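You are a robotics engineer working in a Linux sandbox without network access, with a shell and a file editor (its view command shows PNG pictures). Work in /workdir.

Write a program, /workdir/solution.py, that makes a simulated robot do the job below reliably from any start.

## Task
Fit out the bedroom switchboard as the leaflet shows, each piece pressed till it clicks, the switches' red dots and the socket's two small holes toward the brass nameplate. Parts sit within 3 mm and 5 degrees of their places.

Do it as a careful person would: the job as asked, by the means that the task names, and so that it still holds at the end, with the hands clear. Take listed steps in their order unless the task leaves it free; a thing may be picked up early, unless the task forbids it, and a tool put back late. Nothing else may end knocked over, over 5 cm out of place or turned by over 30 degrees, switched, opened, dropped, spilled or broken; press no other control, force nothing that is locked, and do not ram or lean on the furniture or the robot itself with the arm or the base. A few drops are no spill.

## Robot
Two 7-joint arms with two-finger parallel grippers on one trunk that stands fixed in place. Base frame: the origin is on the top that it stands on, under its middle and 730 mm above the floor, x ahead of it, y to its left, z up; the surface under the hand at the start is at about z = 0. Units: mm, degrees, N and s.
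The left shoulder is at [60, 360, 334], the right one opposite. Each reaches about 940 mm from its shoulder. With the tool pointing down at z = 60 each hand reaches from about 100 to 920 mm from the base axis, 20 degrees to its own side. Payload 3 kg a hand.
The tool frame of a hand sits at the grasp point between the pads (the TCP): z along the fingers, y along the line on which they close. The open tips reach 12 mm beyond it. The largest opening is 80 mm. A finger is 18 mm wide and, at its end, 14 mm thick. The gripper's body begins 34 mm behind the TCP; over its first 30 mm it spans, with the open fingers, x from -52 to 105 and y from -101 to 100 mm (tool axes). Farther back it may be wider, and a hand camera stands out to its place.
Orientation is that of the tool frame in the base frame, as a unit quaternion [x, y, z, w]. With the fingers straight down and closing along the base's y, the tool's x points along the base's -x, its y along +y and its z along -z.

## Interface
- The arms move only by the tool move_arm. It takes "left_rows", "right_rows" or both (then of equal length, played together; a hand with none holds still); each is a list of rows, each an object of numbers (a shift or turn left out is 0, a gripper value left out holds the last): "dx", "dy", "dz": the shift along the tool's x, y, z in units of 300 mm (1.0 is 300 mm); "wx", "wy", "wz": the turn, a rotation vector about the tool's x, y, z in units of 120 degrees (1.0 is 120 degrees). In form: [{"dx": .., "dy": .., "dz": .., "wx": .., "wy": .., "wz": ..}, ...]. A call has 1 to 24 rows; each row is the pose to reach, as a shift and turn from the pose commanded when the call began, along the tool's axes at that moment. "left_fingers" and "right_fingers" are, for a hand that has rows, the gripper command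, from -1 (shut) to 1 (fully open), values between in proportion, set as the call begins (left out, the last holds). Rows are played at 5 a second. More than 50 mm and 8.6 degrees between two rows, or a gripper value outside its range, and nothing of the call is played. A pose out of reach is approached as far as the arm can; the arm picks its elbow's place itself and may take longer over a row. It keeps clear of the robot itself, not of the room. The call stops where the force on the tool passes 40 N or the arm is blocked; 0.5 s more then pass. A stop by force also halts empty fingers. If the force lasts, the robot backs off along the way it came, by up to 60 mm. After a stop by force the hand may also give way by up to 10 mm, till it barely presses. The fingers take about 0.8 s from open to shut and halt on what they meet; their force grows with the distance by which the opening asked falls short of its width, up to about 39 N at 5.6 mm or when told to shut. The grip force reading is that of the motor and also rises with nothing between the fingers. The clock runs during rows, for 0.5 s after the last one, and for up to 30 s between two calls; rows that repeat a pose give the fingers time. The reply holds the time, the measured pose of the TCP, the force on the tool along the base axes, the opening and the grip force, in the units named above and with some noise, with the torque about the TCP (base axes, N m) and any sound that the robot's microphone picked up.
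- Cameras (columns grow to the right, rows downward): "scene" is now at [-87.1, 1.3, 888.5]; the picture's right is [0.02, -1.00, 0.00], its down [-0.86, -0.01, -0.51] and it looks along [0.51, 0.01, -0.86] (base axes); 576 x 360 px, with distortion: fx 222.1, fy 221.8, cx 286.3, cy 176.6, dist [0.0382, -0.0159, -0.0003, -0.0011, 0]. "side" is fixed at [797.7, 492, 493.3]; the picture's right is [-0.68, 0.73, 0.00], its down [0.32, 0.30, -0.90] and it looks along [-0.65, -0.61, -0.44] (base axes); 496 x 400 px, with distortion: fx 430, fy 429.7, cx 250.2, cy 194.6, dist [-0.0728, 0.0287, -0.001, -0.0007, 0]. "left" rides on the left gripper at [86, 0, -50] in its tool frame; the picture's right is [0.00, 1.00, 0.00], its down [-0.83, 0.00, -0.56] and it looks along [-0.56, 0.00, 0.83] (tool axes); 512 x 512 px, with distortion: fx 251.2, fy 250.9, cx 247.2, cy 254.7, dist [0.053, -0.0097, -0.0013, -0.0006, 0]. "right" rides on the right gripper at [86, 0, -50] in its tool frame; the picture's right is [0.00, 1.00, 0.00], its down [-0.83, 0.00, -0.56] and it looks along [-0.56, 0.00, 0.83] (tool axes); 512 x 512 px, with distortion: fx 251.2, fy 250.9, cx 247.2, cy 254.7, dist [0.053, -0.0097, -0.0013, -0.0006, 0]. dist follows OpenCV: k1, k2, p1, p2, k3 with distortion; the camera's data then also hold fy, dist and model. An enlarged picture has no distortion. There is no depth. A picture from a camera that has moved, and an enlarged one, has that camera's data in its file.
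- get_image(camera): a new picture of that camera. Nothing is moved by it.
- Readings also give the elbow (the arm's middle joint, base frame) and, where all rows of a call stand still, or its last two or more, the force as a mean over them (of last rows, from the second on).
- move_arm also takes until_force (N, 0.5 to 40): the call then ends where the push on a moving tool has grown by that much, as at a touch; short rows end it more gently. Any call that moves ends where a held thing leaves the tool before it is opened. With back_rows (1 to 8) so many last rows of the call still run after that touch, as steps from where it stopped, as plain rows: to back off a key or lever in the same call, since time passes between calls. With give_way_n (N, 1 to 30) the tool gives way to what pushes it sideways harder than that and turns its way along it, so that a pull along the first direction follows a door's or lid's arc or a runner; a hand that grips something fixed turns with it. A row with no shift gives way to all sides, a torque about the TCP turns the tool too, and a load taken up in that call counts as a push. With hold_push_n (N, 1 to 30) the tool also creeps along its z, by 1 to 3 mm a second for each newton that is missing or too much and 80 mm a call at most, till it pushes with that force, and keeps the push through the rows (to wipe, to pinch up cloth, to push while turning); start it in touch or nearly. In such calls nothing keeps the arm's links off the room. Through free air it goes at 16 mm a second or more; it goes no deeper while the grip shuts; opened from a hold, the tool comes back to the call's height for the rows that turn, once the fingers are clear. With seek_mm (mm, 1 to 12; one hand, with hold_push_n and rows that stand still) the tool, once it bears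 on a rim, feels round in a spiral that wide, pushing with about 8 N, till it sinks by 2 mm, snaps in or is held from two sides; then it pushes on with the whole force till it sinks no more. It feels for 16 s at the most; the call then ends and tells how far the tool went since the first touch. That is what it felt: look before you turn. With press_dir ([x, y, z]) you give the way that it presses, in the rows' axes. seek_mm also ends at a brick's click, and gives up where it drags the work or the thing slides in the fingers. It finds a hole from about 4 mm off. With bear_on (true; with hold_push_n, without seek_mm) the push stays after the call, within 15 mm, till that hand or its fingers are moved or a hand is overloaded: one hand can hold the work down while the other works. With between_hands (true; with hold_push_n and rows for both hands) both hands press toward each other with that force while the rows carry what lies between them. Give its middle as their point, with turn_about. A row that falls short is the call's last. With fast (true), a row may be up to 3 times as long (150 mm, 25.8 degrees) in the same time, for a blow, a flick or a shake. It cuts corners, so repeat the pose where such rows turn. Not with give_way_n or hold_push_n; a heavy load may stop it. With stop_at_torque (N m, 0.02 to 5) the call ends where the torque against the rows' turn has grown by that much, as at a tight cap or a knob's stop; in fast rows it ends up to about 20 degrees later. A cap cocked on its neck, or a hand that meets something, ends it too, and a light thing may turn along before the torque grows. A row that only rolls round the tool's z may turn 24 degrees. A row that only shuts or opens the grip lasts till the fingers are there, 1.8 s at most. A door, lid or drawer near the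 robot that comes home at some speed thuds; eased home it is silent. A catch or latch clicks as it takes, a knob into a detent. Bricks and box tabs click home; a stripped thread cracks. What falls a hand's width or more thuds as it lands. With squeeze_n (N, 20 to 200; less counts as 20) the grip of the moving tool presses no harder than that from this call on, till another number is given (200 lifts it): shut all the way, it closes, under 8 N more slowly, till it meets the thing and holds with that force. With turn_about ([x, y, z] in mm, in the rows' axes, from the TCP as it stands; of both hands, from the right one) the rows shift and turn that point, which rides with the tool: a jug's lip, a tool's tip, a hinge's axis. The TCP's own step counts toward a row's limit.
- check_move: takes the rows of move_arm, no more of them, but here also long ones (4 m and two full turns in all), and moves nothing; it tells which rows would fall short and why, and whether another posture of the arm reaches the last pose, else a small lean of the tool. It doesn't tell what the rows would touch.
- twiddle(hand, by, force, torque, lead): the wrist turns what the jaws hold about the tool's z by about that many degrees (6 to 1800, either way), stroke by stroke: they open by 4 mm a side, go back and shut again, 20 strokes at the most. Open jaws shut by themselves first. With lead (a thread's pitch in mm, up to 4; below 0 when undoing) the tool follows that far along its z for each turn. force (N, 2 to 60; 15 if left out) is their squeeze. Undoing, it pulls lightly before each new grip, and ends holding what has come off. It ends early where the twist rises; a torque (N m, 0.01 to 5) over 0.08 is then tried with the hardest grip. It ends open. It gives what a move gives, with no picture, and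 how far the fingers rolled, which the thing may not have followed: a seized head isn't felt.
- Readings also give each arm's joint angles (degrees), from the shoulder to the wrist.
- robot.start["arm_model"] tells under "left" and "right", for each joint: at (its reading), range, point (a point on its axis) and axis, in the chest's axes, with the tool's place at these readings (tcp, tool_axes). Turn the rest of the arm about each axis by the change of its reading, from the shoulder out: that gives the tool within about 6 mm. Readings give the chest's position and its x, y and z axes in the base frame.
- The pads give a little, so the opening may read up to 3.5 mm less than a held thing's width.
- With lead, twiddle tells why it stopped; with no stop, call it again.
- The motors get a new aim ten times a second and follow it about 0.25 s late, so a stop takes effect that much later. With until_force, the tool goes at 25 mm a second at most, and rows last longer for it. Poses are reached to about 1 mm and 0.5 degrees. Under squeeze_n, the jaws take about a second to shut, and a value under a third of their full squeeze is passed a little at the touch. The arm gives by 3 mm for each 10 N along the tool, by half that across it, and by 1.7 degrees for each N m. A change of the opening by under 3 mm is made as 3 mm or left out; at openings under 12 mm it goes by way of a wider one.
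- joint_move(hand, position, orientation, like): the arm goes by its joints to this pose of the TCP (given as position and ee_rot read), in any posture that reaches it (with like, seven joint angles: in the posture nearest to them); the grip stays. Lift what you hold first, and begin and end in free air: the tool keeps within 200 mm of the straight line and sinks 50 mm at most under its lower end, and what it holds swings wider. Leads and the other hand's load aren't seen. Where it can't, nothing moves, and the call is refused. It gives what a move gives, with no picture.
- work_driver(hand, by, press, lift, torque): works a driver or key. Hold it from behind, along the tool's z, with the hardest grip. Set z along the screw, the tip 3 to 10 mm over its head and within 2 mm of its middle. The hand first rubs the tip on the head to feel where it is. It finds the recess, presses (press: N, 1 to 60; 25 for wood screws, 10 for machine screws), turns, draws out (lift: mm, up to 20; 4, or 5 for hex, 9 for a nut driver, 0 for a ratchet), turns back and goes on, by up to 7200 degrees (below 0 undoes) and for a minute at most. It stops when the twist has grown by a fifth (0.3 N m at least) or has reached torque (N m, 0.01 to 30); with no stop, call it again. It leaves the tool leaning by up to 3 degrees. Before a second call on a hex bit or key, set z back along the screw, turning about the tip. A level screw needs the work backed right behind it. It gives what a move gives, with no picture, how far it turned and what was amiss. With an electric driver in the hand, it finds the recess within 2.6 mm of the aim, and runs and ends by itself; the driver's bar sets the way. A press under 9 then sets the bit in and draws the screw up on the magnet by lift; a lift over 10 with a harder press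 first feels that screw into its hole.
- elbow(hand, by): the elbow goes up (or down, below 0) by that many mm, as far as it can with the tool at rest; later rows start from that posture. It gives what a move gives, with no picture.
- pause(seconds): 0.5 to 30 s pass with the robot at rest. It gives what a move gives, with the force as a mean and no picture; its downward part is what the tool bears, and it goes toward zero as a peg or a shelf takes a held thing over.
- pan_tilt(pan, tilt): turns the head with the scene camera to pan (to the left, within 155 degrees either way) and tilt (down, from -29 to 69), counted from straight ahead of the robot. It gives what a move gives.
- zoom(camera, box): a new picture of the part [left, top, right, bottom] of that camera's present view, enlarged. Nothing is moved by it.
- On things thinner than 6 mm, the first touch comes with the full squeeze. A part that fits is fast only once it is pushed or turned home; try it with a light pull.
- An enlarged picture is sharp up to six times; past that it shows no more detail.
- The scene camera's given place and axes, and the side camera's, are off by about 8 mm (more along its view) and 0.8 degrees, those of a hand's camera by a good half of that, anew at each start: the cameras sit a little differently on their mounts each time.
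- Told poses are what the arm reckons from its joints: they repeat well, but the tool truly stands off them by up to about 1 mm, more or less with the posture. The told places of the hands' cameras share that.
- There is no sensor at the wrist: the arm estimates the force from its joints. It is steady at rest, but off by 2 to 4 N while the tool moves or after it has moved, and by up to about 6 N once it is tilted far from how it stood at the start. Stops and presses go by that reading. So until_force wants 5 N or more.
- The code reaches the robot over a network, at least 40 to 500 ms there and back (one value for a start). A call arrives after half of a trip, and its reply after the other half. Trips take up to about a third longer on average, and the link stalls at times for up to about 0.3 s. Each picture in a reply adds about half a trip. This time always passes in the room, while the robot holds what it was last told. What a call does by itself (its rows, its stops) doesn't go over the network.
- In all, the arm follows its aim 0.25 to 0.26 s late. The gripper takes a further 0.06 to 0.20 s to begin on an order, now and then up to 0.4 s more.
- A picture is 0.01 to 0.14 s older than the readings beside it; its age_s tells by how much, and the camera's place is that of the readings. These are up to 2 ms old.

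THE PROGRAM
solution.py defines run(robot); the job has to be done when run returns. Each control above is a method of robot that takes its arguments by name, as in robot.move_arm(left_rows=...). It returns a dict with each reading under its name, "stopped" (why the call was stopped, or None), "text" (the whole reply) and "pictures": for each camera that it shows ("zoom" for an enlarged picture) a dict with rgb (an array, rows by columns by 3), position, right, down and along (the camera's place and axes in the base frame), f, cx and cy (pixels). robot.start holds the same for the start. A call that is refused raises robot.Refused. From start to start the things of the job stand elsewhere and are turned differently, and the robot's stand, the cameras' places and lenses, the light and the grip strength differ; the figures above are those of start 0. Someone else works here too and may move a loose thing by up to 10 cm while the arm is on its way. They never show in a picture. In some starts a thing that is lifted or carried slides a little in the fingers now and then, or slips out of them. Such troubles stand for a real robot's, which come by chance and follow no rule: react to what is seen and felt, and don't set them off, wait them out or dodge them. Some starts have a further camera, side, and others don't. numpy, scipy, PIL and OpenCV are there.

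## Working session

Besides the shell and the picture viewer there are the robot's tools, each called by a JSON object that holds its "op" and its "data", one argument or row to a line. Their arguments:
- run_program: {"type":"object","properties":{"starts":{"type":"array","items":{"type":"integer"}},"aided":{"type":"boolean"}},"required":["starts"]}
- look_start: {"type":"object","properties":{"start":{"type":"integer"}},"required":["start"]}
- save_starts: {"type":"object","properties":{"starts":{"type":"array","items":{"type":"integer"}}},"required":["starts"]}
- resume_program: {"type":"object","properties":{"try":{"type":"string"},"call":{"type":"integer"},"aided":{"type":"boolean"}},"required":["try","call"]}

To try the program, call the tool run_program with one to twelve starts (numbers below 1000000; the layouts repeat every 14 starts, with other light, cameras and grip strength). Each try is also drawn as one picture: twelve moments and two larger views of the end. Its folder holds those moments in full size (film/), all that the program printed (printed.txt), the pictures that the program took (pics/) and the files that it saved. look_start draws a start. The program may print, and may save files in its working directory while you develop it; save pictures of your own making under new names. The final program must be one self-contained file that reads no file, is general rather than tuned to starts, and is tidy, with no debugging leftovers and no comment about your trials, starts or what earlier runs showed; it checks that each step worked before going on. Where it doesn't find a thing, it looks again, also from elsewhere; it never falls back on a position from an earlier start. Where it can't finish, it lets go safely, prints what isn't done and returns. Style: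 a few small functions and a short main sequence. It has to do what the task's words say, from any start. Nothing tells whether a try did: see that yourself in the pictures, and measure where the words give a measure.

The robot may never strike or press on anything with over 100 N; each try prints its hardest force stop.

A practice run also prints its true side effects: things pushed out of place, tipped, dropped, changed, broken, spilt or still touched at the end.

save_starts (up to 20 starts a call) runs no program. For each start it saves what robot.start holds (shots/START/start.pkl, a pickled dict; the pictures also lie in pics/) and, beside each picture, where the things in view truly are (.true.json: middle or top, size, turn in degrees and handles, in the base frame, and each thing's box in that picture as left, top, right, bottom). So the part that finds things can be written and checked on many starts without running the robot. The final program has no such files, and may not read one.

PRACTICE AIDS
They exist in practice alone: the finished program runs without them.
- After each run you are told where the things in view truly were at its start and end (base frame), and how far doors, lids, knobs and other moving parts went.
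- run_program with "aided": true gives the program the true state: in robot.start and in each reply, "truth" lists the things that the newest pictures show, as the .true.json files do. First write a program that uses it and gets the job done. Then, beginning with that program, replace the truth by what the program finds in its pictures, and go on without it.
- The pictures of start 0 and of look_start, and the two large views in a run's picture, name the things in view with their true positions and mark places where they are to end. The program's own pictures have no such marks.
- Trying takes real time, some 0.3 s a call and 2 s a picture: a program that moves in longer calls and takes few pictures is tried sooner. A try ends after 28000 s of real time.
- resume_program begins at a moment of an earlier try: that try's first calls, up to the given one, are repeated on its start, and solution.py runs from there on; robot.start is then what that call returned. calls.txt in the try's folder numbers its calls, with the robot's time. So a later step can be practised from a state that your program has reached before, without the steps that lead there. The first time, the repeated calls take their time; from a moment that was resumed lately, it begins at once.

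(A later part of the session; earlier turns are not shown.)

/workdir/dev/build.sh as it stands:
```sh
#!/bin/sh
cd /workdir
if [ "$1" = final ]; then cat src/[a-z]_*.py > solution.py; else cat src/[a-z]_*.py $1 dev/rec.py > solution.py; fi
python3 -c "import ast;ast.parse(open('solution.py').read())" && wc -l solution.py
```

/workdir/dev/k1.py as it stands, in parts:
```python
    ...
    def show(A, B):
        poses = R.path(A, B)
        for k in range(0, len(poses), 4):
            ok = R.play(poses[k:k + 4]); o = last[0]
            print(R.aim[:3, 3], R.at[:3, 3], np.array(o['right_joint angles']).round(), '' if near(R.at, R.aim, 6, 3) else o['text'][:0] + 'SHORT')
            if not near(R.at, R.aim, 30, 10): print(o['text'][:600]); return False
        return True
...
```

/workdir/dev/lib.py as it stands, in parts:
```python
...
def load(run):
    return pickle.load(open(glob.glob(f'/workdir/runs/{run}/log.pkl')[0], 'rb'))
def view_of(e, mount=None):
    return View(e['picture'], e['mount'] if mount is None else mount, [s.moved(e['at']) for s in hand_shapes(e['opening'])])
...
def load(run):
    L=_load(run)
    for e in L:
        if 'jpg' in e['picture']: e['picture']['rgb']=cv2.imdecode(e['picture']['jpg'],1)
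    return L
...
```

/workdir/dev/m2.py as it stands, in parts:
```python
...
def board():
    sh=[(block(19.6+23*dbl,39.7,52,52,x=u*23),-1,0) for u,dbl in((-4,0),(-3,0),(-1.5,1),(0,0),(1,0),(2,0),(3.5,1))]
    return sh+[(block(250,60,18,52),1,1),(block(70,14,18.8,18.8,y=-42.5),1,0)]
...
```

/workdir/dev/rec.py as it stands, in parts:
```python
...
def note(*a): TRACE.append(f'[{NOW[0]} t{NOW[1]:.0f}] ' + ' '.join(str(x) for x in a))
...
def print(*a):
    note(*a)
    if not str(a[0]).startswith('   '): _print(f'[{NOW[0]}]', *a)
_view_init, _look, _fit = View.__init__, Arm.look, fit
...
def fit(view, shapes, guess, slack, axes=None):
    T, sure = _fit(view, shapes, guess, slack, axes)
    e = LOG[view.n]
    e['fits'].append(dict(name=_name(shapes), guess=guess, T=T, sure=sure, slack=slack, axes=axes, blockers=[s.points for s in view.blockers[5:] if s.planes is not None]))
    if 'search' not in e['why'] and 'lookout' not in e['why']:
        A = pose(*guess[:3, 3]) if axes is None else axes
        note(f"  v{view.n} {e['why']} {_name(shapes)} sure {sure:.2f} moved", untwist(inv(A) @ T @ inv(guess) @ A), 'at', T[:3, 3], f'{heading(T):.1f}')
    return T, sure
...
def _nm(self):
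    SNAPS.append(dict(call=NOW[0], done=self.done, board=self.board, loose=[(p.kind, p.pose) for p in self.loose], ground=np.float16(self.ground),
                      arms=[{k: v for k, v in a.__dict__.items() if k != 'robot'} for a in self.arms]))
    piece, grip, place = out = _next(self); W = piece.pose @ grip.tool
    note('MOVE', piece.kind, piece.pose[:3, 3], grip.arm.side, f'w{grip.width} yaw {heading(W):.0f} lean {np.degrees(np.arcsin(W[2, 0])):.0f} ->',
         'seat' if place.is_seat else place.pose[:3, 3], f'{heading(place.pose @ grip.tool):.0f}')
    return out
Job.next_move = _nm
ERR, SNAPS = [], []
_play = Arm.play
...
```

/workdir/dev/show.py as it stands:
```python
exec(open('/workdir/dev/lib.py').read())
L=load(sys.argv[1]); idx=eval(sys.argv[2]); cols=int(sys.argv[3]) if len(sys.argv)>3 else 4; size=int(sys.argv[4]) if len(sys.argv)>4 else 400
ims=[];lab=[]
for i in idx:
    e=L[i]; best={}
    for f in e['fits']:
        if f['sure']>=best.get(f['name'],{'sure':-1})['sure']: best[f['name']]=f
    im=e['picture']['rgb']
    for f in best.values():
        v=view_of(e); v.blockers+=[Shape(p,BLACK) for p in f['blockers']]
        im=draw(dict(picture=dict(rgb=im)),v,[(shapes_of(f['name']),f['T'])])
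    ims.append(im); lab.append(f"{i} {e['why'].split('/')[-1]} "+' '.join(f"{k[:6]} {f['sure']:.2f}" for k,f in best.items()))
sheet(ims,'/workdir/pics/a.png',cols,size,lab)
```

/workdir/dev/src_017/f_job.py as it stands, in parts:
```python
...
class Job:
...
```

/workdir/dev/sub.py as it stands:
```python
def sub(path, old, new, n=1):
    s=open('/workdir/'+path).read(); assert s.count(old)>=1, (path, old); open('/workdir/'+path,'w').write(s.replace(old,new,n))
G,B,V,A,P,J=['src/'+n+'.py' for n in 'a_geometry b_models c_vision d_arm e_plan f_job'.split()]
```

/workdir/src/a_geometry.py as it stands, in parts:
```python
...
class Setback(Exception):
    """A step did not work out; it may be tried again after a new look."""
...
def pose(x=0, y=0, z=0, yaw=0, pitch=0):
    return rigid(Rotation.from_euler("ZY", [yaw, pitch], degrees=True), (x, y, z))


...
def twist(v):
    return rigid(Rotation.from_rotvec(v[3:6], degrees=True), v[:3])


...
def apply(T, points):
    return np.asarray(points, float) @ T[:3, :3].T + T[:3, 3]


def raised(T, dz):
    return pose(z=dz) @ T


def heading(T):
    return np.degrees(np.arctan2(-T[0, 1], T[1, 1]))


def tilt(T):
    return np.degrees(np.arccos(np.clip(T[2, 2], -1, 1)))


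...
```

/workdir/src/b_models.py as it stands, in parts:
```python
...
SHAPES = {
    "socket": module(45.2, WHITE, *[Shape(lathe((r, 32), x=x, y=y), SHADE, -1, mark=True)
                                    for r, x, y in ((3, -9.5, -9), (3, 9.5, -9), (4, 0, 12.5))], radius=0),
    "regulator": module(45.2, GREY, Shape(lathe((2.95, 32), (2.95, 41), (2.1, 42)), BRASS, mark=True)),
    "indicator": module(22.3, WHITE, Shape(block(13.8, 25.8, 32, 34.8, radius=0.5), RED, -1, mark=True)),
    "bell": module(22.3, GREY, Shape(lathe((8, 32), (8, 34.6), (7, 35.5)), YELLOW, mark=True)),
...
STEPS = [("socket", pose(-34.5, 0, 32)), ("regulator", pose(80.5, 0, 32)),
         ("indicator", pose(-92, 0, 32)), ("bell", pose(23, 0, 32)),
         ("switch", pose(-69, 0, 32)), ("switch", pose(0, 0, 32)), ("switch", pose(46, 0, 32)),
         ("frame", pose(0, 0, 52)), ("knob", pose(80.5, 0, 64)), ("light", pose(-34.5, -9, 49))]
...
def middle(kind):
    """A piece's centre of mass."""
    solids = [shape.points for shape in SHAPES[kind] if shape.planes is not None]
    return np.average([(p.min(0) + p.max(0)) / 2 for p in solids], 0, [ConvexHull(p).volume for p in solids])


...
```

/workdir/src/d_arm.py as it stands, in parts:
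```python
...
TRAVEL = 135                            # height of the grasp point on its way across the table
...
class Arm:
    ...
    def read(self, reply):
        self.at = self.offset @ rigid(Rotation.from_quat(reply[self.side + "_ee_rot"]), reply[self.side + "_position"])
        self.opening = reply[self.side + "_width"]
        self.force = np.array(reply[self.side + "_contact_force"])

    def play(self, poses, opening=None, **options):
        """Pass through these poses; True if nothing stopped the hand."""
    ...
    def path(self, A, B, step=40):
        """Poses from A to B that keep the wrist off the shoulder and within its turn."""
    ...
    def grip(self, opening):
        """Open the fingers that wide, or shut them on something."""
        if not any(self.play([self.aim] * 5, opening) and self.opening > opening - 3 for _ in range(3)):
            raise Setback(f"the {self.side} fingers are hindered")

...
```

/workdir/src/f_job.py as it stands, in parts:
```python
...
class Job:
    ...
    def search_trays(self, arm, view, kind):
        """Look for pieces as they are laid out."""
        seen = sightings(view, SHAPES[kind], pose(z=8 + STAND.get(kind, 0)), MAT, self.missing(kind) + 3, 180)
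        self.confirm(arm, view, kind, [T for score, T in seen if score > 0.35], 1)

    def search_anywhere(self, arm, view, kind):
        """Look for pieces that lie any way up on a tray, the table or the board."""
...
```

```bash
cd /workdir; timeout 250 python3 dev/tumble_test.py 5 8 "[9]"; cat > dev/drop.py <<'E'

# ---- forced drops (development only)
DROPS = {}
_pick0 = Job.pick
def _pick(self, piece, grip):
    if 'rng' not in DROPS:
        DROPS['rng'] = rng = np.random.default_rng(int(abs(self.board[0, 3] * 1000 + self.board[1, 3] * 77)))
        DROPS['steps'] = set(rng.choice(7, 2, replace=False).tolist()) | {int(rng.choice([7, 8, 9]))}
        print('drops at', DROPS['steps'])
    rng, origin = DROPS['rng'], piece.pose
    if not _pick0(self, piece, grip): return False
    if self.done in DROPS['steps']:
        DROPS['steps'].remove(self.done); arm = grip.arm
        A = raised(arm.aim, TRAVEL - arm.aim[2, 3]); goal = (self.board @ STEPS[self.done][1])[:3, 3] - origin[:3, 3]; goal[2] = 0
        u = rng.uniform(0, 0.95) ** 1.5; sway = 4 if piece.kind == 'frame' else 20
        B = pose(*u * goal) @ A @ twist(np.r_[0, 0, 0, rng.uniform(-sway, sway, 2), 0])
        arm.play(arm.path(arm.aim, A) + arm.path(A, B) + [B])
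        print('DROP', piece.kind, B[:3, 3], f'u {u:.2f}')
        arm.play([B] * 5, grip.width + 14); arm.play([B] * 6, 0)
        raise Setback('dropped on purpose')
    return True
Job.pick = _pick
E
python3 - <<'E'
exec(open('/workdir/dev/sub.py').read())
sub('dev/rec.py',"if 'search' not in e['why'] and 'lookout' not in e['why']:","if 'confirm' not in e['why'] and 'lookout' not in e['why']:")
sub('dev/rec.py',"ERR, SNAPS = [], []","""_survey = Job.survey
def _sv(self):
    _survey(self); note('SURVEY', [(p.kind, apply(p.pose, middle(p.kind)).round().tolist(), round(tilt(p.pose))) for p in self.loose if tilt(p.pose) > 3 or p.kind == STEPS[self.done][0]], 'missing', list(filter(self.missing, SHAPES)))
Job.survey = _sv
ERR, SNAPS = [], []""")
sub('dev/rec.py',"f'{heading(place.pose @ grip.tool):.0f}')","f'{heading(place.pose @ grip.tool):.0f} lean {np.degrees(np.arcsin((place.pose @ grip.tool)[2, 0])):.0f} tilt {tilt(piece.pose):.0f}>{tilt(place.pose):.0f}')")
sub('dev/rec.py',"if not str(a[0]).startswith('   '):","if not str(a[0]).startswith(('   ', 'DROP', 'drops at')) and 'on purpose' not in str(a[0]):")
sub('dev/rec.py',"blockers=[s.points for s in view.blockers[5:] if s.planes is not None]))","blockers=[s.points for s in view.blockers[5:] if s.planes is not None] if len(e['fits']) < 6 else None))")
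sub('dev/show.py',"for p in f['blockers']]","for p in f['blockers'] or e['fits'][0]['blockers']]")
E
dev/build.sh dev/drop.py; python3 - <<'E'
# quick smoke test of the new search on a logged picture
exec(open('/workdir/dev/lib.py').read())
L=load('017_start17'); ERR,SN=pickle.load(open('/workdir/runs/017_start17/state.pkl','rb'))
class R: pass
r=R(); r.start=pickle.load(open('/workdir/shots/3/start.pkl','rb')); job=Job(r); job.board=SN[0]['board']; job.ground=np.float32(SN[0]['ground'])
v=view_of(L[29]); job.look=lambda *a,**k: v
t0=time.time()
for k in ('indicator','bell','switch','regulator','socket'): job.search_trays(None,v,k)
print(time.time()-t0,[(p.kind,p.pose[:3,3].round()) for p in job.loose]); t0=time.time()
job.search_anywhere(None,v,'socket'); print(time.time()-t0,[(p.kind,p.pose[:3,3].round(),tilt(p.pose),heading(p.pose)) for p in job.loose[-1:]])
E
```

```text
L9 light tilt 101 at [ 311. -340.] yaw 18: [R24 56>-30 t15] [L36 -0>-0 SEAT] 6s
L2 light tilt 101 at [ 272. -183.] yaw -9: [L24 56>-38 t8] [R36 -0>-0 SEAT] 5s
L2 light tilt 101 at [ 282. -136.] yaw -116: FAIL(no hand can get at the light) 0s
L9 light tilt 88 at [ 302. -316.] yaw 117: [L36 -2>-2 t88] [L36 43>-45 SEAT] 4s
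L4 light tilt 101 at [ 358. -384.] yaw 161: [L24 -26>53 t23] [R24 49>-37 t15] [L24 -0>-0 SEAT] 11s
L2 light tilt 101 at [ 391. -305.] yaw -177: [L24 -26>53 t23] [R24 49>-37 t15] [R36 -0>-0 SEAT] 10s
L4 light tilt 101 at [ 354. -377.] yaw 31: [R24 49>-37 t15] [L24 -0>-0 SEAT] 6s
L11 light tilt 101 at [ 304. -322.] yaw -23: [R24 56>-38 t8] [R36 -0>-0 SEAT] 5s
1202 solution.py
10.75525426864624 [('indicator', array([398., 250.,   7.])), ('switch', array([375., 174.,   8.])), ('switch', array([203., 281.,   9.])), ('switch', array([205., 141.,   9.])), ('regulator', array([290., 162.,   7.]))]
51.07330846786499 [('socket', array([339., 263.,  41.]), np.float64(172.47714481228581), np.float64(-10.16970841605726))]
```

{"op": "run_program", "data": {
  "starts": [28,29,30,31,32,33,34,35,36,37,38,39],
  "aided": true
}}

```text
start 28: the program ran to its end; ended at 1970 s after 335 calls; force stops 0; side effects: none; picture: runs/018_start28/film.png
truly, at the start (base frame, mm): empty switchboard middle [210.0, -84.0, 26.0], turned -91.0 degrees; indicator module middle [380.0, 245.0, 26.0], turned -90.0 degrees; bell module middle [210.0, 205.0, 26.0], turned -90.0 degrees; socket module middle [295.0, 255.0, 24.0], turned -90.0 degrees; regulator module middle [295.0, 155.0, 29.0], turned -90.0 degrees; switch module middle [210.0, 275.0, 27.0], turned -90.0 degrees; switch module middle [210.0, 135.0, 27.0], turned 90.0 degrees; switch module middle [380.0, 165.0, 27.0], turned -90.0 degrees; cover frame middle [306.0, -314.0, 21.0], turned 4.0 degrees; fan knob middle [253.0, -414.0, 17.0], turned -86.0 degrees; night light middle [398.0, -403.0, 45.0], turned -86.0 degrees; switchboard leaflet middle [557.0, -19.0, 133.0], turned -89.0 degrees; cover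 board middle [309.0, -359.0, 13.0], turned -86.0 degrees; module board middle [295.0, 205.0, 4.0], turned -90.0 degrees
truly, at the end (base frame, mm): empty switchboard middle [210.0, -84.0, 26.0], turned -91.0 degrees; indicator module middle [380.0, 245.0, 26.0], turned -90.0 degrees; bell module middle [210.0, 205.0, 26.0], turned -90.0 degrees; socket module middle [347.0, -180.0, 22.0], turned 179.0 degrees; regulator module middle [295.0, 155.0, 29.0], turned -90.0 degrees; switch module middle [191.0, 276.0, 27.0], turned -99.0 degrees; switch module middle [210.0, 135.0, 27.0], turned 90.0 degrees; switch module middle [380.0, 165.0, 27.0], turned -90.0 degrees; cover frame middle [306.0, -314.0, 21.0], turned 4.0 degrees; fan knob middle [253.0, -414.0, 17.0], turned -86.0 degrees; night light middle [398.0, -403.0, 45.0], turned -86.0 degrees; cover board middle [309.0, -359.0, 13.0], turned -86.0 degrees
[119] Setback: the left hand did not get where it was sent.
[202] Setback: the left hand did not get where it was sent.
[236] Setback: the left hand did not get where it was sent.
[269] Setback: the left hand did not get where it was sent.
[302] Setback: the left hand did not get where it was sent.
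[333] Setback: the left hand did not get where it was sent.
[335] Not fitted: socket, regulator, indicator, bell, switch, switch, switch, frame, knob, light.
[335] views 184 sim 1970s real 11429s cpu 2176s

start 29: the program ran to its end; ended at 1954 s after 377 calls; force stops 0; side effects: none; picture: runs/018_start29/film.png
truly, at the start (base frame, mm): empty switchboard middle [209.0, 20.0, 26.0], turned -103.0 degrees; indicator module middle [373.0, 359.0, 26.0], turned -85.0 degrees; bell module middle [207.0, 304.0, 26.0], turned -85.0 degrees; socket module middle [287.0, 362.0, 24.0], turned -85.0 degrees; regulator module middle [296.0, 262.0, 29.0], turned -85.0 degrees; switch module middle [201.0, 374.0, 27.0], turned -85.0 degrees; switch module middle [213.0, 235.0, 27.0], turned 95.0 degrees; switch module middle [380.0, 280.0, 27.0], turned -85.0 degrees; cover frame middle [317.0, -238.0, 21.0], turned 11.0 degrees; fan knob middle [277.0, -343.0, 17.0], turned -79.0 degrees; night light middle [419.0, -315.0, 45.0], turned -79.0 degrees; switchboard leaflet middle [596.0, 38.0, 133.0], turned -91.0 degrees; module board middle [292.0, 312.0, 4.0], turned -85.0 degrees; cover board middle [326.0, -283.0, 13.0], turned -79.0 degrees
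truly, at the end (base frame, mm): empty switchboard middle [208.0, 20.0, 26.0], turned -103.0 degrees; indicator module middle [68.0, 241.0, 11.0], turned 68.0 degrees; bell module middle [207.0, 304.0, 26.0], turned -85.0 degrees; socket module middle [216.0, 53.0, 48.0], turned -103.0 degrees; regulator module middle [190.0, -59.0, 53.0], turned -103.0 degrees; switch module middle [201.0, 374.0, 27.0], turned -85.0 degrees; switch module middle [213.0, 235.0, 27.0], turned 95.0 degrees; switch module middle [380.0, 280.0, 27.0], turned -85.0 degrees; cover frame middle [317.0, -238.0, 21.0], turned 11.0 degrees; fan knob middle [277.0, -343.0, 17.0], turned -79.0 degrees; night light middle [419.0, -315.0, 45.0], turned -79.0 degrees
[55] Setback: row 1 steps farther than a row can; nothing moved.
[194] Setback: no indicator was found.
[229] Setback: no hand can get at the indicator.
[260] Setback: no hand can get at the indicator.
[308] Setback: no indicator was found.
[346] Setback: no hand can get at the indicator.
[375] Setback: no hand can get at the indicator.
[376] Not fitted: indicator, bell, switch, switch, switch, frame, knob, light.
[376] views 202 sim 1954s real 11294s cpu 2105s

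start 30: the program ran to its end; ended at 4084 s after 821 calls; force stops 0; side effects: none; picture: runs/018_start30/film.png
truly, at the start (base frame, mm): empty switchboard middle [220.0, 18.0, 26.0], turned -99.0 degrees; indicator module middle [378.0, 339.0, 26.0], turned -92.0 degrees; bell module middle [207.0, 305.0, 26.0], turned -92.0 degrees; socket module middle [294.0, 352.0, 24.0], turned -92.0 degrees; regulator module middle [290.0, 252.0, 29.0], turned -92.0 degrees; switch module middle [209.0, 375.0, 27.0], turned -92.0 degrees; switch module middle [205.0, 235.0, 27.0], turned 88.0 degrees; switch module middle [375.0, 259.0, 27.0], turned -92.0 degrees; cover frame middle [340.0, -232.0, 21.0], turned -3.0 degrees; fan knob middle [275.0, -323.0, 17.0], turned -93.0 degrees; night light middle [419.0, -332.0, 45.0], turned -93.0 degrees; switchboard leaflet middle [595.0, 21.0, 133.0], turned -91.0 degrees; module board middle [292.0, 302.0, 4.0], turned -92.0 degrees
truly, at the end (base frame, mm): empty switchboard middle [219.0, 16.0, 26.0], turned -99.0 degrees; indicator module middle [234.0, 106.0, 50.0], turned 81.0 degrees; bell module middle [215.0, -7.0, 50.0], turned -99.0 degrees; socket module middle [224.0, 50.0, 48.0], turned -99.0 degrees; regulator module middle [206.0, -64.0, 53.0], turned 81.0 degrees; switch module middle [212.0, -30.0, 51.0], turned -99.0 degrees; switch module middle [219.0, 15.0, 51.0], turned -99.0 degrees; switch module middle [230.0, 84.0, 51.0], turned -99.0 degrees; cover frame middle [219.0, 16.0, 57.0], turned 81.0 degrees; fan knob middle [206.0, -64.0, 73.0], turned 172.0 degrees; night light middle [311.0, -47.0, 18.0], turned 63.0 degrees
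[150] Setback: the indicator is not where it was.
[248] Setback: no indicator was found.
[284] Setback: the indicator is not where it was.
[361] Setback: the hand met something on its way down to the indicator.
[671] Setback: no light was found.
[701] Setback: no hand can get at the light.
[736] Setback: no light was found.
[760] Setback: no hand can get at the light.
[787] Setback: no hand can get at the light.
[820] Setback: no light was found.
[821] Not fitted: light.
[821] views 351 sim 4084s real 15533s cpu 3195s

start 31: the program ran to its end; ended at 2228 s after 426 calls; force stops 1, the hardest at 43 N; side effects: none; picture: runs/018_start31/film.png
truly, at the start (base frame, mm): empty switchboard middle [202.0, -78.0, 26.0], turned -79.0 degrees; indicator module middle [374.0, 255.0, 26.0], turned -89.0 degrees; bell module middle [205.0, 211.0, 26.0], turned -89.0 degrees; socket module middle [289.0, 263.0, 24.0], turned -89.0 degrees; regulator module middle [291.0, 163.0, 29.0], turned -89.0 degrees; switch module middle [203.0, 280.0, 27.0], turned -89.0 degrees; switch module middle [207.0, 141.0, 27.0], turned 91.0 degrees; switch module middle [376.0, 175.0, 27.0], turned -89.0 degrees; cover frame middle [315.0, -336.0, 21.0], turned 8.0 degrees; fan knob middle [269.0, -438.0, 17.0], turned -82.0 degrees; night light middle [413.0, -418.0, 45.0], turned -82.0 degrees; switchboard leaflet middle [584.0, -76.0, 133.0], turned -90.0 degrees; cover board middle [321.0, -380.0, 13.0], turned -82.0 degrees; module board middle [290.0, 213.0, 4.0], turned -89.0 degrees
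truly, at the end (base frame, mm): empty switchboard middle [201.0, -75.0, 26.0], turned -79.0 degrees; indicator module middle [184.0, 11.0, 63.0], turned 101.0 degrees; bell module middle [205.0, 211.0, 26.0], turned -89.0 degrees; socket module middle [195.0, -42.0, 48.0], turned -79.0 degrees; regulator module middle [217.0, -154.0, 53.0], turned -79.0 degrees; switch module middle [203.0, 280.0, 27.0], turned -89.0 degrees; switch module middle [207.0, 141.0, 27.0], turned 91.0 degrees; switch module middle [376.0, 175.0, 27.0], turned -89.0 degrees; cover frame middle [315.0, -336.0, 21.0], turned 8.0 degrees; fan knob middle [269.0, -438.0, 17.0], turned -82.0 degrees; night light middle [413.0, -418.0, 45.0], turned -82.0 degrees; cover board middle [321.0, -380.0, 13.0], turned -82.0 degrees
[129] Setback: the switchboard is not where it was.
[181] Setback: no indicator was found.
[231] Setback: no indicator was found.
[271] Setback: the indicator is not where it was.
[323] Setback: no indicator was found.
[376] Setback: no indicator was found.
[425] Setback: no indicator was found.
[426] Not fitted: indicator, bell, switch, switch, switch, frame, knob, light.
[426] views 231 sim 2228s real 11794s cpu 2289s

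start 32: the program ran to its end; ended at 1286 s after 362 calls; force stops 0; side effects: none; picture: runs/018_start32/film.png
truly, at the start (base frame, mm): empty switchboard middle [202.0, -70.0, 26.0], turned -91.0 degrees; indicator module middle [381.0, 284.0, 26.0], turned -90.0 degrees; bell module middle [211.0, 245.0, 26.0], turned -90.0 degrees; socket module middle [296.0, 294.0, 24.0], turned -90.0 degrees; regulator module middle [296.0, 194.0, 29.0], turned -90.0 degrees; switch module middle [211.0, 315.0, 27.0], turned -90.0 degrees; switch module middle [211.0, 175.0, 27.0], turned 90.0 degrees; switch module middle [381.0, 204.0, 27.0], turned -90.0 degrees; cover frame middle [318.0, -340.0, 21.0], turned -2.0 degrees; fan knob middle [255.0, -433.0, 17.0], turned -92.0 degrees; night light middle [400.0, -438.0, 45.0], turned -92.0 degrees; switchboard leaflet middle [590.0, -52.0, 133.0], turned -91.0 degrees; module board middle [296.0, 244.0, 4.0], turned -90.0 degrees; cover board middle [317.0, -385.0, 13.0], turned -92.0 degrees
truly, at the end (base frame, mm): empty switchboard middle [202.0, -71.0, 26.0], turned -91.0 degrees; indicator module middle [204.0, 21.0, 50.0], turned -91.0 degrees; bell module middle [211.0, 245.0, 26.0], turned -90.0 degrees; socket module middle [202.0, -36.0, 48.0], turned -91.0 degrees; regulator module middle [201.0, -151.0, 53.0], turned 89.0 degrees; switch module middle [211.0, 315.0, 27.0], turned -90.0 degrees; switch module middle [211.0, 175.0, 27.0], turned 90.0 degrees; switch module middle [381.0, 204.0, 27.0], turned -90.0 degrees; cover frame middle [318.0, -340.0, 21.0], turned -2.0 degrees; fan knob middle [255.0, -433.0, 17.0], turned -92.0 degrees; night light middle [400.0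, -438.0, 45.0], turned -92.0 degrees; cover board middle [317.0, -385.0, 13.0], turned -92.0 degrees
[222] Setback: the indicator is not where it was.
[264] Setback: the indicator did not click home.
[284] Setback: no hand can get at the indicator.
[303] Setback: no hand can get at the indicator.
[320] Setback: no hand can get at the indicator.
[342] Setback: no hand can get at the indicator.
[361] Setback: no hand can get at the indicator.
[362] Not fitted: indicator, bell, switch, switch, switch, frame, knob, light.
[362] views 184 sim 1286s real 6228s cpu 983s

start 33: the program ran to its end; ended at 2568 s after 507 calls; force stops 0; side effects: none; picture: runs/018_start33/film.png
truly, at the start (base frame, mm): empty switchboard middle [207.0, -88.0, 26.0], turned -90.0 degrees; indicator module middle [367.0, 252.0, 26.0], turned -86.0 degrees; bell module middle [200.0, 200.0, 26.0], turned -86.0 degrees; socket module middle [281.0, 256.0, 24.0], turned -86.0 degrees; regulator module middle [288.0, 156.0, 29.0], turned -86.0 degrees; switch module middle [195.0, 270.0, 27.0], turned -86.0 degrees; switch module middle [205.0, 130.0, 27.0], turned 94.0 degrees; switch module middle [372.0, 172.0, 27.0], turned -86.0 degrees; cover frame middle [316.0, -351.0, 21.0], turned -8.0 degrees; fan knob middle [243.0, -436.0, 17.0], turned -98.0 degrees; night light middle [387.0, -457.0, 45.0], turned -98.0 degrees; switchboard leaflet middle [554.0, -4.0, 133.0], turned -85.0 degrees; cover board middle [310.0, -395.0, 13.0], turned -98.0 degrees; module board middle [285.0, 206.0, 4.0], turned -86.0 degrees
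truly, at the end (base frame, mm): empty switchboard middle [206.0, -88.0, 26.0], turned -90.0 degrees; indicator module middle [206.0, 4.0, 50.0], turned -90.0 degrees; bell module middle [-57.0, 146.0, 11.0], turned -85.0 degrees; socket module middle [206.0, -54.0, 48.0], turned -89.0 degrees; regulator module middle [207.0, -169.0, 53.0], turned -89.0 degrees; switch module middle [195.0, 270.0, 27.0], turned -86.0 degrees; switch module middle [211.0, 126.0, 27.0], turned 98.0 degrees; switch module middle [373.0, 172.0, 27.0], turned -86.0 degrees; cover frame middle [316.0, -351.0, 21.0], turned -8.0 degrees; fan knob middle [243.0, -436.0, 17.0], turned -98.0 degrees; night light middle [387.0, -457.0, 45.0], turned -98.0 degrees; cover board middle [310.0, -395.0, 13.0], turned -98.0 degrees
[86] Setback: the left hand did not get where it was sent.
[241] Setback: no bell was found.
[298] Setback: no bell was found.
[347] Setback: no bell was found.
[401] Setback: no bell was found.
[454] Setback: the bell is not where it was.
[506] Setback: no bell was found.
[507] Not fitted: bell, switch, switch, switch, frame, knob, light.
[507] views 283 sim 2567s real 12436s cpu 2487s

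start 34: the program ran to its end; ended at 3082 s after 887 calls; force stops 1, the hardest at 46 N; side effects: none; picture: runs/018_start34/film.png
truly, at the start (base frame, mm): empty switchboard middle [217.0, -129.0, 26.0], turned -80.0 degrees; indicator module middle [365.0, 240.0, 26.0], turned -81.0 degrees; bell module middle [204.0, 174.0, 26.0], turned -81.0 degrees; socket module middle [280.0, 236.0, 24.0], turned -81.0 degrees; regulator module middle [295.0, 138.0, 29.0], turned -81.0 degrees; switch module middle [193.0, 243.0, 27.0], turned -81.0 degrees; switch module middle [215.0, 105.0, 27.0], turned 99.0 degrees; switch module middle [378.0, 161.0, 27.0], turned -81.0 degrees; cover frame middle [299.0, -395.0, 21.0], turned 8.0 degrees; fan knob middle [253.0, -498.0, 17.0], turned -82.0 degrees; night light middle [396.0, -477.0, 45.0], turned -82.0 degrees; switchboard leaflet middle [585.0, -205.0, 133.0], turned -87.0 degrees; cover board middle [305.0, -440.0, 13.0], turned -82.0 degrees; module board middle [288.0, 187.0, 4.0], turned -81.0 degrees
truly, at the end (base frame, mm): empty switchboard middle [216.0, -127.0, 26.0], turned -80.0 degrees; indicator module middle [201.0, -37.0, 50.0], turned -80.0 degrees; bell module middle [220.0, -150.0, 50.0], turned -80.0 degrees; socket module middle [210.0, -94.0, 48.0], turned -80.0 degrees; regulator module middle [230.0, -207.0, 53.0], turned 100.0 degrees; switch module middle [216.0, -128.0, 51.0], turned -80.0 degrees; switch module middle [205.0, -59.0, 51.0], turned -80.0 degrees; switch module middle [224.0, -173.0, 51.0], turned -80.0 degrees; cover frame middle [216.0, -127.0, 57.0], turned 100.0 degrees; fan knob middle [230.0, -207.0, 73.0], turned 105.0 degrees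; night light middle [201.0, -95.0, 83.0], turned -80.0 degrees; cover board middle [304.0, -440.0, 13.0], turned -82.0 degrees
[342] Setback: the left hand did not get where it was sent.
[385] Setback: the right hand did not get where it was sent.
[428] Setback: the right hand did not get where it was sent.
[465] Setback: the right hand did not get where it was sent.
[841] Setback: the light did not click home.
[854] Setback: the light is not where it was.
[887] The switchboard is fitted out.
[887] views 360 sim 3082s real 12862s cpu 2029s

start 35: the program ran to its end; ended at 2902 s after 577 calls; force stops 0; side effects: none; picture: runs/018_start35/film.png
truly, at the start (base frame, mm): empty switchboard middle [209.0, -86.0, 26.0], turned -81.0 degrees; indicator module middle [380.0, 245.0, 26.0], turned -90.0 degrees; bell module middle [210.0, 205.0, 26.0], turned -90.0 degrees; socket module middle [295.0, 255.0, 24.0], turned -90.0 degrees; regulator module middle [295.0, 155.0, 29.0], turned -90.0 degrees; switch module middle [210.0, 275.0, 27.0], turned -90.0 degrees; switch module middle [210.0, 135.0, 27.0], turned 90.0 degrees; switch module middle [380.0, 165.0, 27.0], turned -90.0 degrees; cover frame middle [310.0, -332.0, 21.0], turned -6.0 degrees; fan knob middle [242.0, -421.0, 17.0], turned -96.0 degrees; night light middle [386.0, -435.0, 45.0], turned -96.0 degrees; switchboard leaflet middle [584.0, -112.0, 133.0], turned -89.0 degrees; cover board middle [306.0, -377.0, 13.0], turned -96.0 degrees
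truly, at the end (base frame, mm): empty switchboard middle [210.0, -86.0, 26.0], turned -81.0 degrees; indicator module middle [196.0, 5.0, 50.0], turned -81.0 degrees; bell module middle [417.0, 124.0, 19.0], turned -93.0 degrees; socket module middle [204.0, -52.0, 48.0], turned -81.0 degrees; regulator module middle [222.0, -166.0, 53.0], turned 99.0 degrees; switch module middle [210.0, 275.0, 27.0], turned -90.0 degrees; switch module middle [191.0, 165.0, 27.0], turned 135.0 degrees; switch module middle [380.0, 165.0, 27.0], turned -90.0 degrees; cover frame middle [310.0, -332.0, 21.0], turned -6.0 degrees; fan knob middle [242.0, -421.0, 17.0], turned -96.0 degrees; night light middle [386.0, -435.0, 45.0], turned -96.0 degrees; cover board middle [306.0, -377.0, 13.0], turned -96.0 degrees
[324] Setback: no bell was found.
[376] Setback: no bell was found.
[428] Setback: no bell was found.
[477] Setback: no bell was found.
[528] Setback: no bell was found.
[573] Setback: the bell is not between the fingers.
[577] Not fitted: bell, switch, switch, switch, frame, knob, light.
[577] views 293 sim 2902s real 13661s cpu 3057s

start 36: the program ran to its end; ended at 1882 s after 384 calls; force stops 0; side effects: none; picture: runs/018_start36/film.png
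truly, at the start (base frame, mm): empty switchboard middle [214.0, -74.0, 26.0], turned -89.0 degrees; indicator module middle [373.0, 272.0, 26.0], turned -91.0 degrees; bell module middle [202.0, 237.0, 26.0], turned -91.0 degrees; socket module middle [288.0, 284.0, 24.0], turned -91.0 degrees; regulator module middle [286.0, 184.0, 29.0], turned -91.0 degrees; switch module middle [204.0, 306.0, 27.0], turned -91.0 degrees; switch module middle [200.0, 167.0, 27.0], turned 89.0 degrees; switch module middle [371.0, 192.0, 27.0], turned -91.0 degrees; cover frame middle [329.0, -332.0, 21.0], turned -15.0 degrees; fan knob middle [247.0, -409.0, 17.0], turned -105.0 degrees; night light middle [387.0, -445.0, 45.0], turned -105.0 degrees; switchboard leaflet middle [590.0, -77.0, 133.0], turned -90.0 degrees; cover board middle [318.0, -376.0, 13.0], turned -105.0 degrees
truly, at the end (base frame, mm): empty switchboard middle [217.0, -73.0, 26.0], turned -90.0 degrees; indicator module middle [373.0, 272.0, 26.0], turned -91.0 degrees; bell module middle [202.0, 237.0, 26.0], turned -91.0 degrees; socket module middle [218.0, -38.0, 48.0], turned 90.0 degrees; regulator module middle [286.0, 184.0, 29.0], turned -91.0 degrees; switch module middle [204.0, 306.0, 27.0], turned -91.0 degrees; switch module middle [200.0, 167.0, 27.0], turned 89.0 degrees; switch module middle [371.0, 192.0, 27.0], turned -91.0 degrees; cover frame middle [329.0, -332.0, 21.0], turned -15.0 degrees; fan knob middle [247.0, -409.0, 17.0], turned -105.0 degrees; night light middle [387.0, -445.0, 45.0], turned -105.0 degrees; cover board middle [318.0, -376.0, 13.0], turned -105.0 degrees
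[130] Setback: the hand met something on its way down to the socket.
[196] Setback: the socket did not click home.
[228] Setback: the switchboard is not where it was.
[270] Setback: the switchboard is not where it was.
[327] Setback: no socket was found.
[380] Setback: the socket does not sit in the fingers as it should.
[384] Not fitted: socket, regulator, indicator, bell, switch, switch, switch, frame, knob, light.
[384] views 199 sim 1882s real 10583s cpu 1882s

start 37: the program ran to its end; ended at 1792 s after 348 calls; force stops 0; side effects: sb box is still touched; picture: runs/018_start37/film.png
truly, at the start (base frame, mm): empty switchboard middle [201.0, -74.0, 26.0], turned -93.0 degrees; indicator module middle [380.0, 245.0, 26.0], turned -90.0 degrees; bell module middle [210.0, 205.0, 26.0], turned -90.0 degrees; socket module middle [295.0, 255.0, 24.0], turned -90.0 degrees; regulator module middle [295.0, 155.0, 29.0], turned -90.0 degrees; switch module middle [210.0, 275.0, 27.0], turned -90.0 degrees; switch module middle [210.0, 135.0, 27.0], turned 90.0 degrees; switch module middle [380.0, 165.0, 27.0], turned -90.0 degrees; cover frame middle [299.0, -326.0, 21.0], turned 2.0 degrees; fan knob middle [243.0, -423.0, 17.0], turned -88.0 degrees; night light middle [388.0, -418.0, 45.0], turned -88.0 degrees; switchboard leaflet middle [566.0, 40.0, 133.0], turned -94.0 degrees; cover board middle [301.0, -371.0, 13.0], turned -88.0 degrees
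truly, at the end (base frame, mm): empty switchboard middle [177.0, -48.0, 50.0], turned 155.0 degrees; indicator module middle [380.0, 245.0, 26.0], turned -90.0 degrees; bell module middle [176.0, 221.0, 26.0], turned -86.0 degrees; socket module middle [212.0, -65.0, 67.0], turned -25.0 degrees; regulator module middle [296.0, 155.0, 29.0], turned -90.0 degrees; switch module middle [210.0, 275.0, 27.0], turned -90.0 degrees; switch module middle [210.0, 135.0, 27.0], turned 90.0 degrees; switch module middle [380.0, 165.0, 27.0], turned -90.0 degrees; cover frame middle [299.0, -326.0, 21.0], turned 2.0 degrees; fan knob middle [243.0, -423.0, 17.0], turned -88.0 degrees; night light middle [388.0, -418.0, 45.0], turned -88.0 degrees; cover board middle [301.0, -371.0, 13.0], turned -88.0 degrees
[124] Setback: the socket did not click home.
[157] Setback: the switchboard is not where it was.
[191] Setback: the left hand did not get where it was sent.
[244] Setback: no socket was found.
[299] Setback: no socket was found.
[347] Setback: no socket was found.
[348] Not fitted: socket, regulator, indicator, bell, switch, switch, switch, frame, knob, light.
[348] views 182 sim 1792s real 10700s cpu 1740s

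start 38: the program ran to its end; ended at 2139 s after 428 calls; force stops 0; side effects: none; picture: runs/018_start38/film.png
truly, at the start (base frame, mm): empty switchboard middle [216.0, -18.0, 26.0], turned -91.0 degrees; indicator module middle [362.0, 324.0, 26.0], turned -82.0 degrees; bell module middle [199.0, 262.0, 26.0], turned -82.0 degrees; socket module middle [276.0, 323.0, 24.0], turned -82.0 degrees; regulator module middle [289.0, 223.0, 29.0], turned -82.0 degrees; switch module middle [189.0, 331.0, 27.0], turned -82.0 degrees; switch module middle [208.0, 192.0, 27.0], turned 98.0 degrees; switch module middle [372.0, 244.0, 27.0], turned -82.0 degrees; cover frame middle [334.0, -254.0, 21.0], turned -8.0 degrees; fan knob middle [260.0, -339.0, 17.0], turned -98.0 degrees; night light middle [404.0, -361.0, 45.0], turned -98.0 degrees; switchboard leaflet middle [590.0, -30.0, 133.0], turned -90.0 degrees; cover board middle [327.0, -299.0, 13.0], turned -98.0 degrees; module board middle [283.0, 273.0, 4.0], turned -82.0 degrees
truly, at the end (base frame, mm): empty switchboard middle [216.0, -18.0, 26.0], turned -91.0 degrees; indicator module middle [442.0, 457.0, 11.0], turned -23.0 degrees; bell module middle [199.0, 262.0, 26.0], turned -82.0 degrees; socket module middle [217.0, 17.0, 48.0], turned -91.0 degrees; regulator module middle [215.0, -98.0, 53.0], turned 89.0 degrees; switch module middle [189.0, 331.0, 27.0], turned -82.0 degrees; switch module middle [199.0, 226.0, 19.0], turned 93.0 degrees; switch module middle [372.0, 244.0, 27.0], turned -82.0 degrees; cover frame middle [334.0, -254.0, 21.0], turned -8.0 degrees; fan knob middle [260.0, -339.0, 17.0], turned -98.0 degrees; night light middle [404.0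, -361.0, 45.0], turned -98.0 degrees
[87] Setback: no hand can get at the socket.
[233] Setback: the indicator is not where it was.
[258] Setback: no hand can get at the indicator.
[298] Setback: the indicator is not where it was.
[361] Setback: no hand can get at the indicator.
[386] Setback: no hand can get at the indicator.
[426] Setback: the indicator is not where it was.
[428] Not fitted: indicator, bell, switch, switch, switch, frame, knob, light.
[428] views 244 sim 2139s real 11423s cpu 2153s

start 39: the program ran to its end; ended at 1045 s after 237 calls; force stops 0; side effects: none; picture: runs/018_start39/film.png
truly, at the start (base frame, mm): empty switchboard middle [208.0, -68.0, 26.0], turned -92.0 degrees; indicator module middle [373.0, 265.0, 26.0], turned -94.0 degrees; bell module middle [200.0, 238.0, 26.0], turned -94.0 degrees; socket module middle [289.0, 281.0, 24.0], turned -94.0 degrees; regulator module middle [281.0, 182.0, 29.0], turned -94.0 degrees; switch module middle [206.0, 308.0, 27.0], turned -94.0 degrees; switch module middle [195.0, 168.0, 27.0], turned 86.0 degrees; switch module middle [367.0, 185.0, 27.0], turned -94.0 degrees; cover frame middle [299.0, -332.0, 21.0], turned 9.0 degrees; fan knob middle [255.0, -435.0, 17.0], turned -81.0 degrees; night light middle [398.0, -412.0, 45.0], turned -81.0 degrees; switchboard leaflet middle [594.0, -75.0, 133.0], turned -91.0 degrees; cover board middle [306.0, -376.0, 13.0], turned -81.0 degrees; module board middle [285.0, 231.0, 4.0], turned -94.0 degrees
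truly, at the end (base frame, mm): empty switchboard middle [209.0, -69.0, 26.0], turned -92.0 degrees; indicator module middle [212.0, 23.0, 50.0], turned -92.0 degrees; bell module middle [81.0, 110.0, 11.0], turned 21.0 degrees; socket module middle [210.0, -35.0, 48.0], turned -92.0 degrees; regulator module middle [206.0, -150.0, 53.0], turned -92.0 degrees; switch module middle [206.0, 308.0, 27.0], turned -94.0 degrees; switch module middle [195.0, 168.0, 27.0], turned 86.0 degrees; switch module middle [367.0, 185.0, 27.0], turned -94.0 degrees; cover frame middle [299.0, -332.0, 21.0], turned 9.0 degrees; fan knob middle [255.0, -435.0, 17.0], turned -81.0 degrees; night light middle [398.0, -412.0, 45.0], turned -81.0 degrees; module board middle [285.0, 231.0, 4.0], turned -94.0 degrees; cover board middle [306.0, -376.0, 13.0], turned -81.0 degrees
[189] Setback: row 22 steps farther than a row can; nothing moved.
[231] Setback: the left hand did not get where it was sent.
[231] Setback: row 12 steps farther than a row can; nothing moved.
[231] Setback: row 12 steps farther than a row can; nothing moved.
[231] Setback: row 12 steps farther than a row can; nothing moved.
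[231] Setback: row 12 steps farther than a row can; nothing moved.
[231] Not fitted: bell, switch, switch, switch, frame, knob, light.
[231] views 105 sim 1043s real 5707s cpu 901s
```

```bash
cd /workdir; cat > dev/tr.sh <<'E'
#!/bin/sh
grep -E "MOVE|DROP|SURVEY|Setback|TEXT|limit|seated" /workdir/runs/$1/trace.txt | sed -e 's/"[a-z]* joints allow[^"]*"//' -e 's/approached as far as the arm can: //' | cut -c1-${2:-260}
E
chmod +x dev/tr.sh; for s in 37 36 28; do echo == $s; dev/tr.sh 018_start$s | head -32; done
```

```text
== 37
[47 t130] SURVEY [('socket', [294.0, 254.0, 25.0], 0)] missing []
[47 t130] MOVE socket [294.2 254.2   8.2] right w45 yaw 0 lean 0 -> seat -3 lean -0 tilt 0>0
[55 t163] DROP socket [265.9 166.2 135. ] u 0.30
[57 t167] Setback: dropped on purpose.
[84 t252] SURVEY [('socket', [264.0, 212.0, 29.0], 79)] missing []
[84 t252] MOVE socket [276.4 200.9  26. ] right w45 yaw 139 lean 4 -> [344.1 -76.6  18.5] 87 lean 5 tilt 79>80
[99 t318] MOVE socket [344.1 -76.6  18.5] right w45 yaw 87 lean 50 -> seat -3 lean -30 tilt 80>0
[124 t362]    seated [ 0.  -0.3  0.4 -0.2 -0.1  0.2] 0.2
[124 t362] Setback: the socket did not click home.
[145 t415] SURVEY [('socket', [202.0, -41.0, 50.0], 0)] missing []
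[145 t415] MOVE socket [202.1 -41.2  32.8] left w45 yaw 177 lean -0 -> seat -3 lean -0 tilt 0>0
[157 t461] Setback: the switchboard is not where it was.
[181 t535] SURVEY [('socket', [203.0, -42.0, 51.0], 0)] missing []
[181 t535] MOVE socket [203.3 -41.7  34.1] left w45 yaw -3 lean -0 -> seat 177 lean -0 tilt 0>0
[191 t582] Setback: the left hand did not get where it was sent.
[244 t988] SURVEY [] missing ['socket']
[244 t988] Setback: no socket was found.
[299 t1356] SURVEY [] missing ['socket']
[299 t1356] Setback: no socket was found.
[347 t1758] SURVEY [] missing ['socket']
[347 t1758] Setback: no socket was found.
== 36
[62 t258] SURVEY [('socket', [288.0, 285.0, 25.0], 1)] missing []
[62 t258] MOVE socket [288.4 284.9   8.4] right w45 yaw -1 lean 0 -> seat 1 lean -0 tilt 1>0
[72 t309] DROP socket [287.9 282.2 135. ] u 0.00
[74 t313] Setback: dropped on purpose.
[126 t742] SURVEY [('socket', [262.0, 300.0, 30.0], 83)] missing []
[126 t742] MOVE socket [273.5 312.4  28. ] left w45 yaw 45 lean 44 -> [380.3 -76.6  18.5] -89 lean 48 tilt 83>80
[130 t785] Setback: the hand met something on its way down to the socket.
[152 t859] SURVEY [('socket', [294.0, 248.0, 30.0], 80)] missing []
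[152 t859] MOVE socket [306.5 259.2  27. ] right w45 yaw -139 lean -3 -> [328.4  -0.3  18.5] 1 lean -3 tilt 80>80
[168 t930] MOVE socket [328.4  -0.3  18.5] left w45 yaw 1 lean 42 -> seat 1 lean -38 tilt 80>0
[196 t980]    seated [ 0.  -0.3  0.4 -0.3 -0.1  0. ] 0.2
[196 t980] Setback: the socket did not click home.
[197 t983]     TEXT ["left hand out of reach, row 5 (row 5: the arm would meet the robot's body; short by 12.0 mm and 3.0 degrees)", ] [28.9, -14.3, 56.8, 155.2, -6.6, 31.9, 91.8] [-0.2, -41.3, -58.5, 151.7, -40.4, 60.4, 2.2]
[199 t988]     TEXT [] [-59.6, -22.6, 0.7, 153.7, 0.6, 49.1, -29.3] [-0.2, -41.3, -58.6, 151.7, -40.4, 60.4, 2.2]
[216 t1029] SURVEY [('socket', [214.0, -39.0, 50.0], 0)] missing []
[216 t1029] MOVE socket [213.9 -39.5  33.4] left w45 yaw -179 lean 0 -> seat 1 lean -0 tilt 0>0
[228 t1070] Setback: the switchboard is not where it was.
[260 t1177] SURVEY [('socket', [214.0, -39.0, 49.0], 1)] missing []
[260 t1177] MOVE socket [214.1 -38.7  31.7] left w45 yaw 1 lean -1 -> seat -179 lean -0 tilt 1>0
[270 t1229] Setback: the switchboard is not where it was.
[327 t1553] SURVEY [] missing ['socket']
[327 t1553] Setback: no socket was found.
[373 t1806] SURVEY [('socket', [219.0, -91.0, 71.0], 168)] missing []
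[373 t1806] MOVE socket [217.2 -93.5  87.1] right w45 yaw 89 lean 42 -> [326.9 -59.8  22.6] -179 lean -38 tilt 168>90
[380 t1869] Setback: the socket does not sit in the fingers as it should.
== 28
[47 t118] SURVEY [('socket', [294.0, 256.0, 25.0], 0)] missing []
[47 t118] MOVE socket [294.3 255.6   8.5] right w45 yaw -1 lean 0 -> seat -1 lean -0 tilt 0>0
[55 t146] DROP socket [292.  242.1 135. ] u 0.04
[57 t150] Setback: dropped on purpose.
[110 t572] SURVEY [('socket', [240.0, 263.0, 30.0], 79)] missing []
[110 t572] MOVE socket [230.  276.6  26.9] left w45 yaw -52 lean 42 -> seat -1 lean -38 tilt 79>0
[119 t627]     TEXT ['left hand out of reach, row 22 (row 22: joint 7 at its end (1 is at the shoulder); short by 5.0 mm and 1.0 degrees)', ] [87.4, -3.4, -4.4, 152.2, -43.2, 35.8, 119.0] [-47.4, -22.8, -11.7, 153.6, -6.2, 49.0, -24.3]
[119 t627] Setback: the left hand did not get where it was sent.
[120 t628]     TEXT ["left hand out of reach, row 4 (row 4: the arm would meet the robot's body; short by 21.0 mm and 6.0 degrees)", ] [84.4, -8.1, 3.9, 154.4, -9.8, 33.7, 95.8] [-47.4, -22.8, -11.7, 153.6, -6.2, 49.0, -24.3]
[122 t636]     TEXT ["left hand out of reach, row 2 (row 2: the arm would meet the robot's body; short by 4.0 mm and 0.0 degrees)", ] [119.0, -0.4, -31.8, 154.8, -14.4, 25.7, 99.6] [-47.4, -22.8, -11.7, 153.6, -6.2, 49.0, -24.3]
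[125 t640]     TEXT ["left hand out of reach, row 2 (row 2: the arm would meet the robot's body; short by 25.0 mm and 1.0 degrees)", ] [122.2, -12.7, -34.8, 156.7, -12.9, 34.4, 98.6] [-47.4, -22.8, -11.7, 153.6, -6.2, 49.0, -24.3]
[127 t647]     TEXT [] [-59.1, -22.6, 0.3, 153.6, -0.1, 49.1, -28.8] [-47.3, -22.8, -11.7, 153.6, -6.2, 49.0, -24.3]
[185 t1064] SURVEY [('socket', [92.0, -47.0, 21.0], 84)] missing []
[185 t1064] MOVE socket [ 75.3 -50.9  19.5] left w45 yaw 14 lean 2 -> [ 361.8 -180.3   20.4] 179 lean 1 tilt 84>84
[201 t1134] MOVE socket [ 361.8 -180.3   20.4] left w45 yaw 179 lean 46 -> [ 377.8 -120.     2.6] -1 lean -30 tilt 84>8
[202 t1143]     TEXT ['left hand out of reach, row 8 (row 8: the arm would meet the other arm; short by 26.0 mm and 0.0 degrees)', ] [29.9, 15.1, 46.0, 123.8, -14.9, 46.8, -95.5] [-46.8, -23.1, -12.3, 153.9, -6.6, 48.8, -23.9]
[202 t1143] Setback: the left hand did not get where it was sent.
[233 t1288] SURVEY [('socket', [346.0, -177.0, 21.0], 84)] missing []
[233 t1288] MOVE socket [ 362.8 -177.3   18.8] left w45 yaw -180 lean 46 -> [312.2 -60.    2.6] 179 lean -30 tilt 84>7
[236 t1336]     TEXT ['left hand out of reach, row 8 (row 8: the arm would meet the other arm; short by 16.0 mm and 4.0 degrees)', ] [24.1, 9.6, 52.7, 127.6, -10.2, 47.1, -92.8] [-45.5, -23.3, -13.3, 153.7, -7.3, 49.0, -23.2]
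[236 t1336] Setback: the left hand did not get where it was sent.
[266 t1478] SURVEY [('socket', [346.0, -180.0, 24.0], 84)] missing []
[266 t1478] MOVE socket [ 362.5 -179.8   22.4] left w45 yaw 180 lean 47 -> [312.2 -60.    2.6] 179 lean -30 tilt 84>8
[269 t1526]     TEXT ['left hand out of reach, row 8 (row 8: the arm would meet the other arm; short by 20.0 mm and 5.0 degrees)', ] [15.8, 12.0, 61.5, 127.6, -14.5, 47.5, -88.7] [-46.4, -23.0, -12.6, 153.7, -6.5, 48.8, -24.0]
[269 t1526] Setback: the left hand did not get where it was sent.
[299 t1697] SURVEY [('socket', [345.0, -178.0, 22.0], 84)] missing []
[299 t1697] MOVE socket [ 362.2 -178.3   20.4] left w45 yaw 180 lean 47 -> [312.2 -60.    2.6] 179 lean -30 tilt 84>8
[302 t1774]     TEXT ['left hand out of reach, row 8 (row 8: the arm would meet the other arm; short by 19.0 mm and 5.0 degrees)', ] [8.8, 15.0, 68.9, 127.7, -19.1, 48.5, -85.3] [-45.8, -23.1, -13.2, 153.6, -6.9, 48.9, -23.5]
[302 t1774] Setback: the left hand did not get where it was sent.
[330 t1915] SURVEY [('socket', [346.0, -177.0, 21.0], 84)] missing []
[330 t1915] MOVE socket [ 362.8 -177.3   19. ] left w45 yaw -180 lean 39 -> [312.2 -60.    2.6] 179 lean -38 tilt 84>8
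[333 t1962]     TEXT ['left hand out of reach, row 8 (row 8: the arm would meet the other arm; short by 4.0 mm and 1.0 degrees)', ] [-41.4, -20.1, 114.7, 124.6, 24.6, 49.1, -120.7] [-46.8, -22.9, -12.2, 153.5, -6.5, 48.9, -23.9]
```

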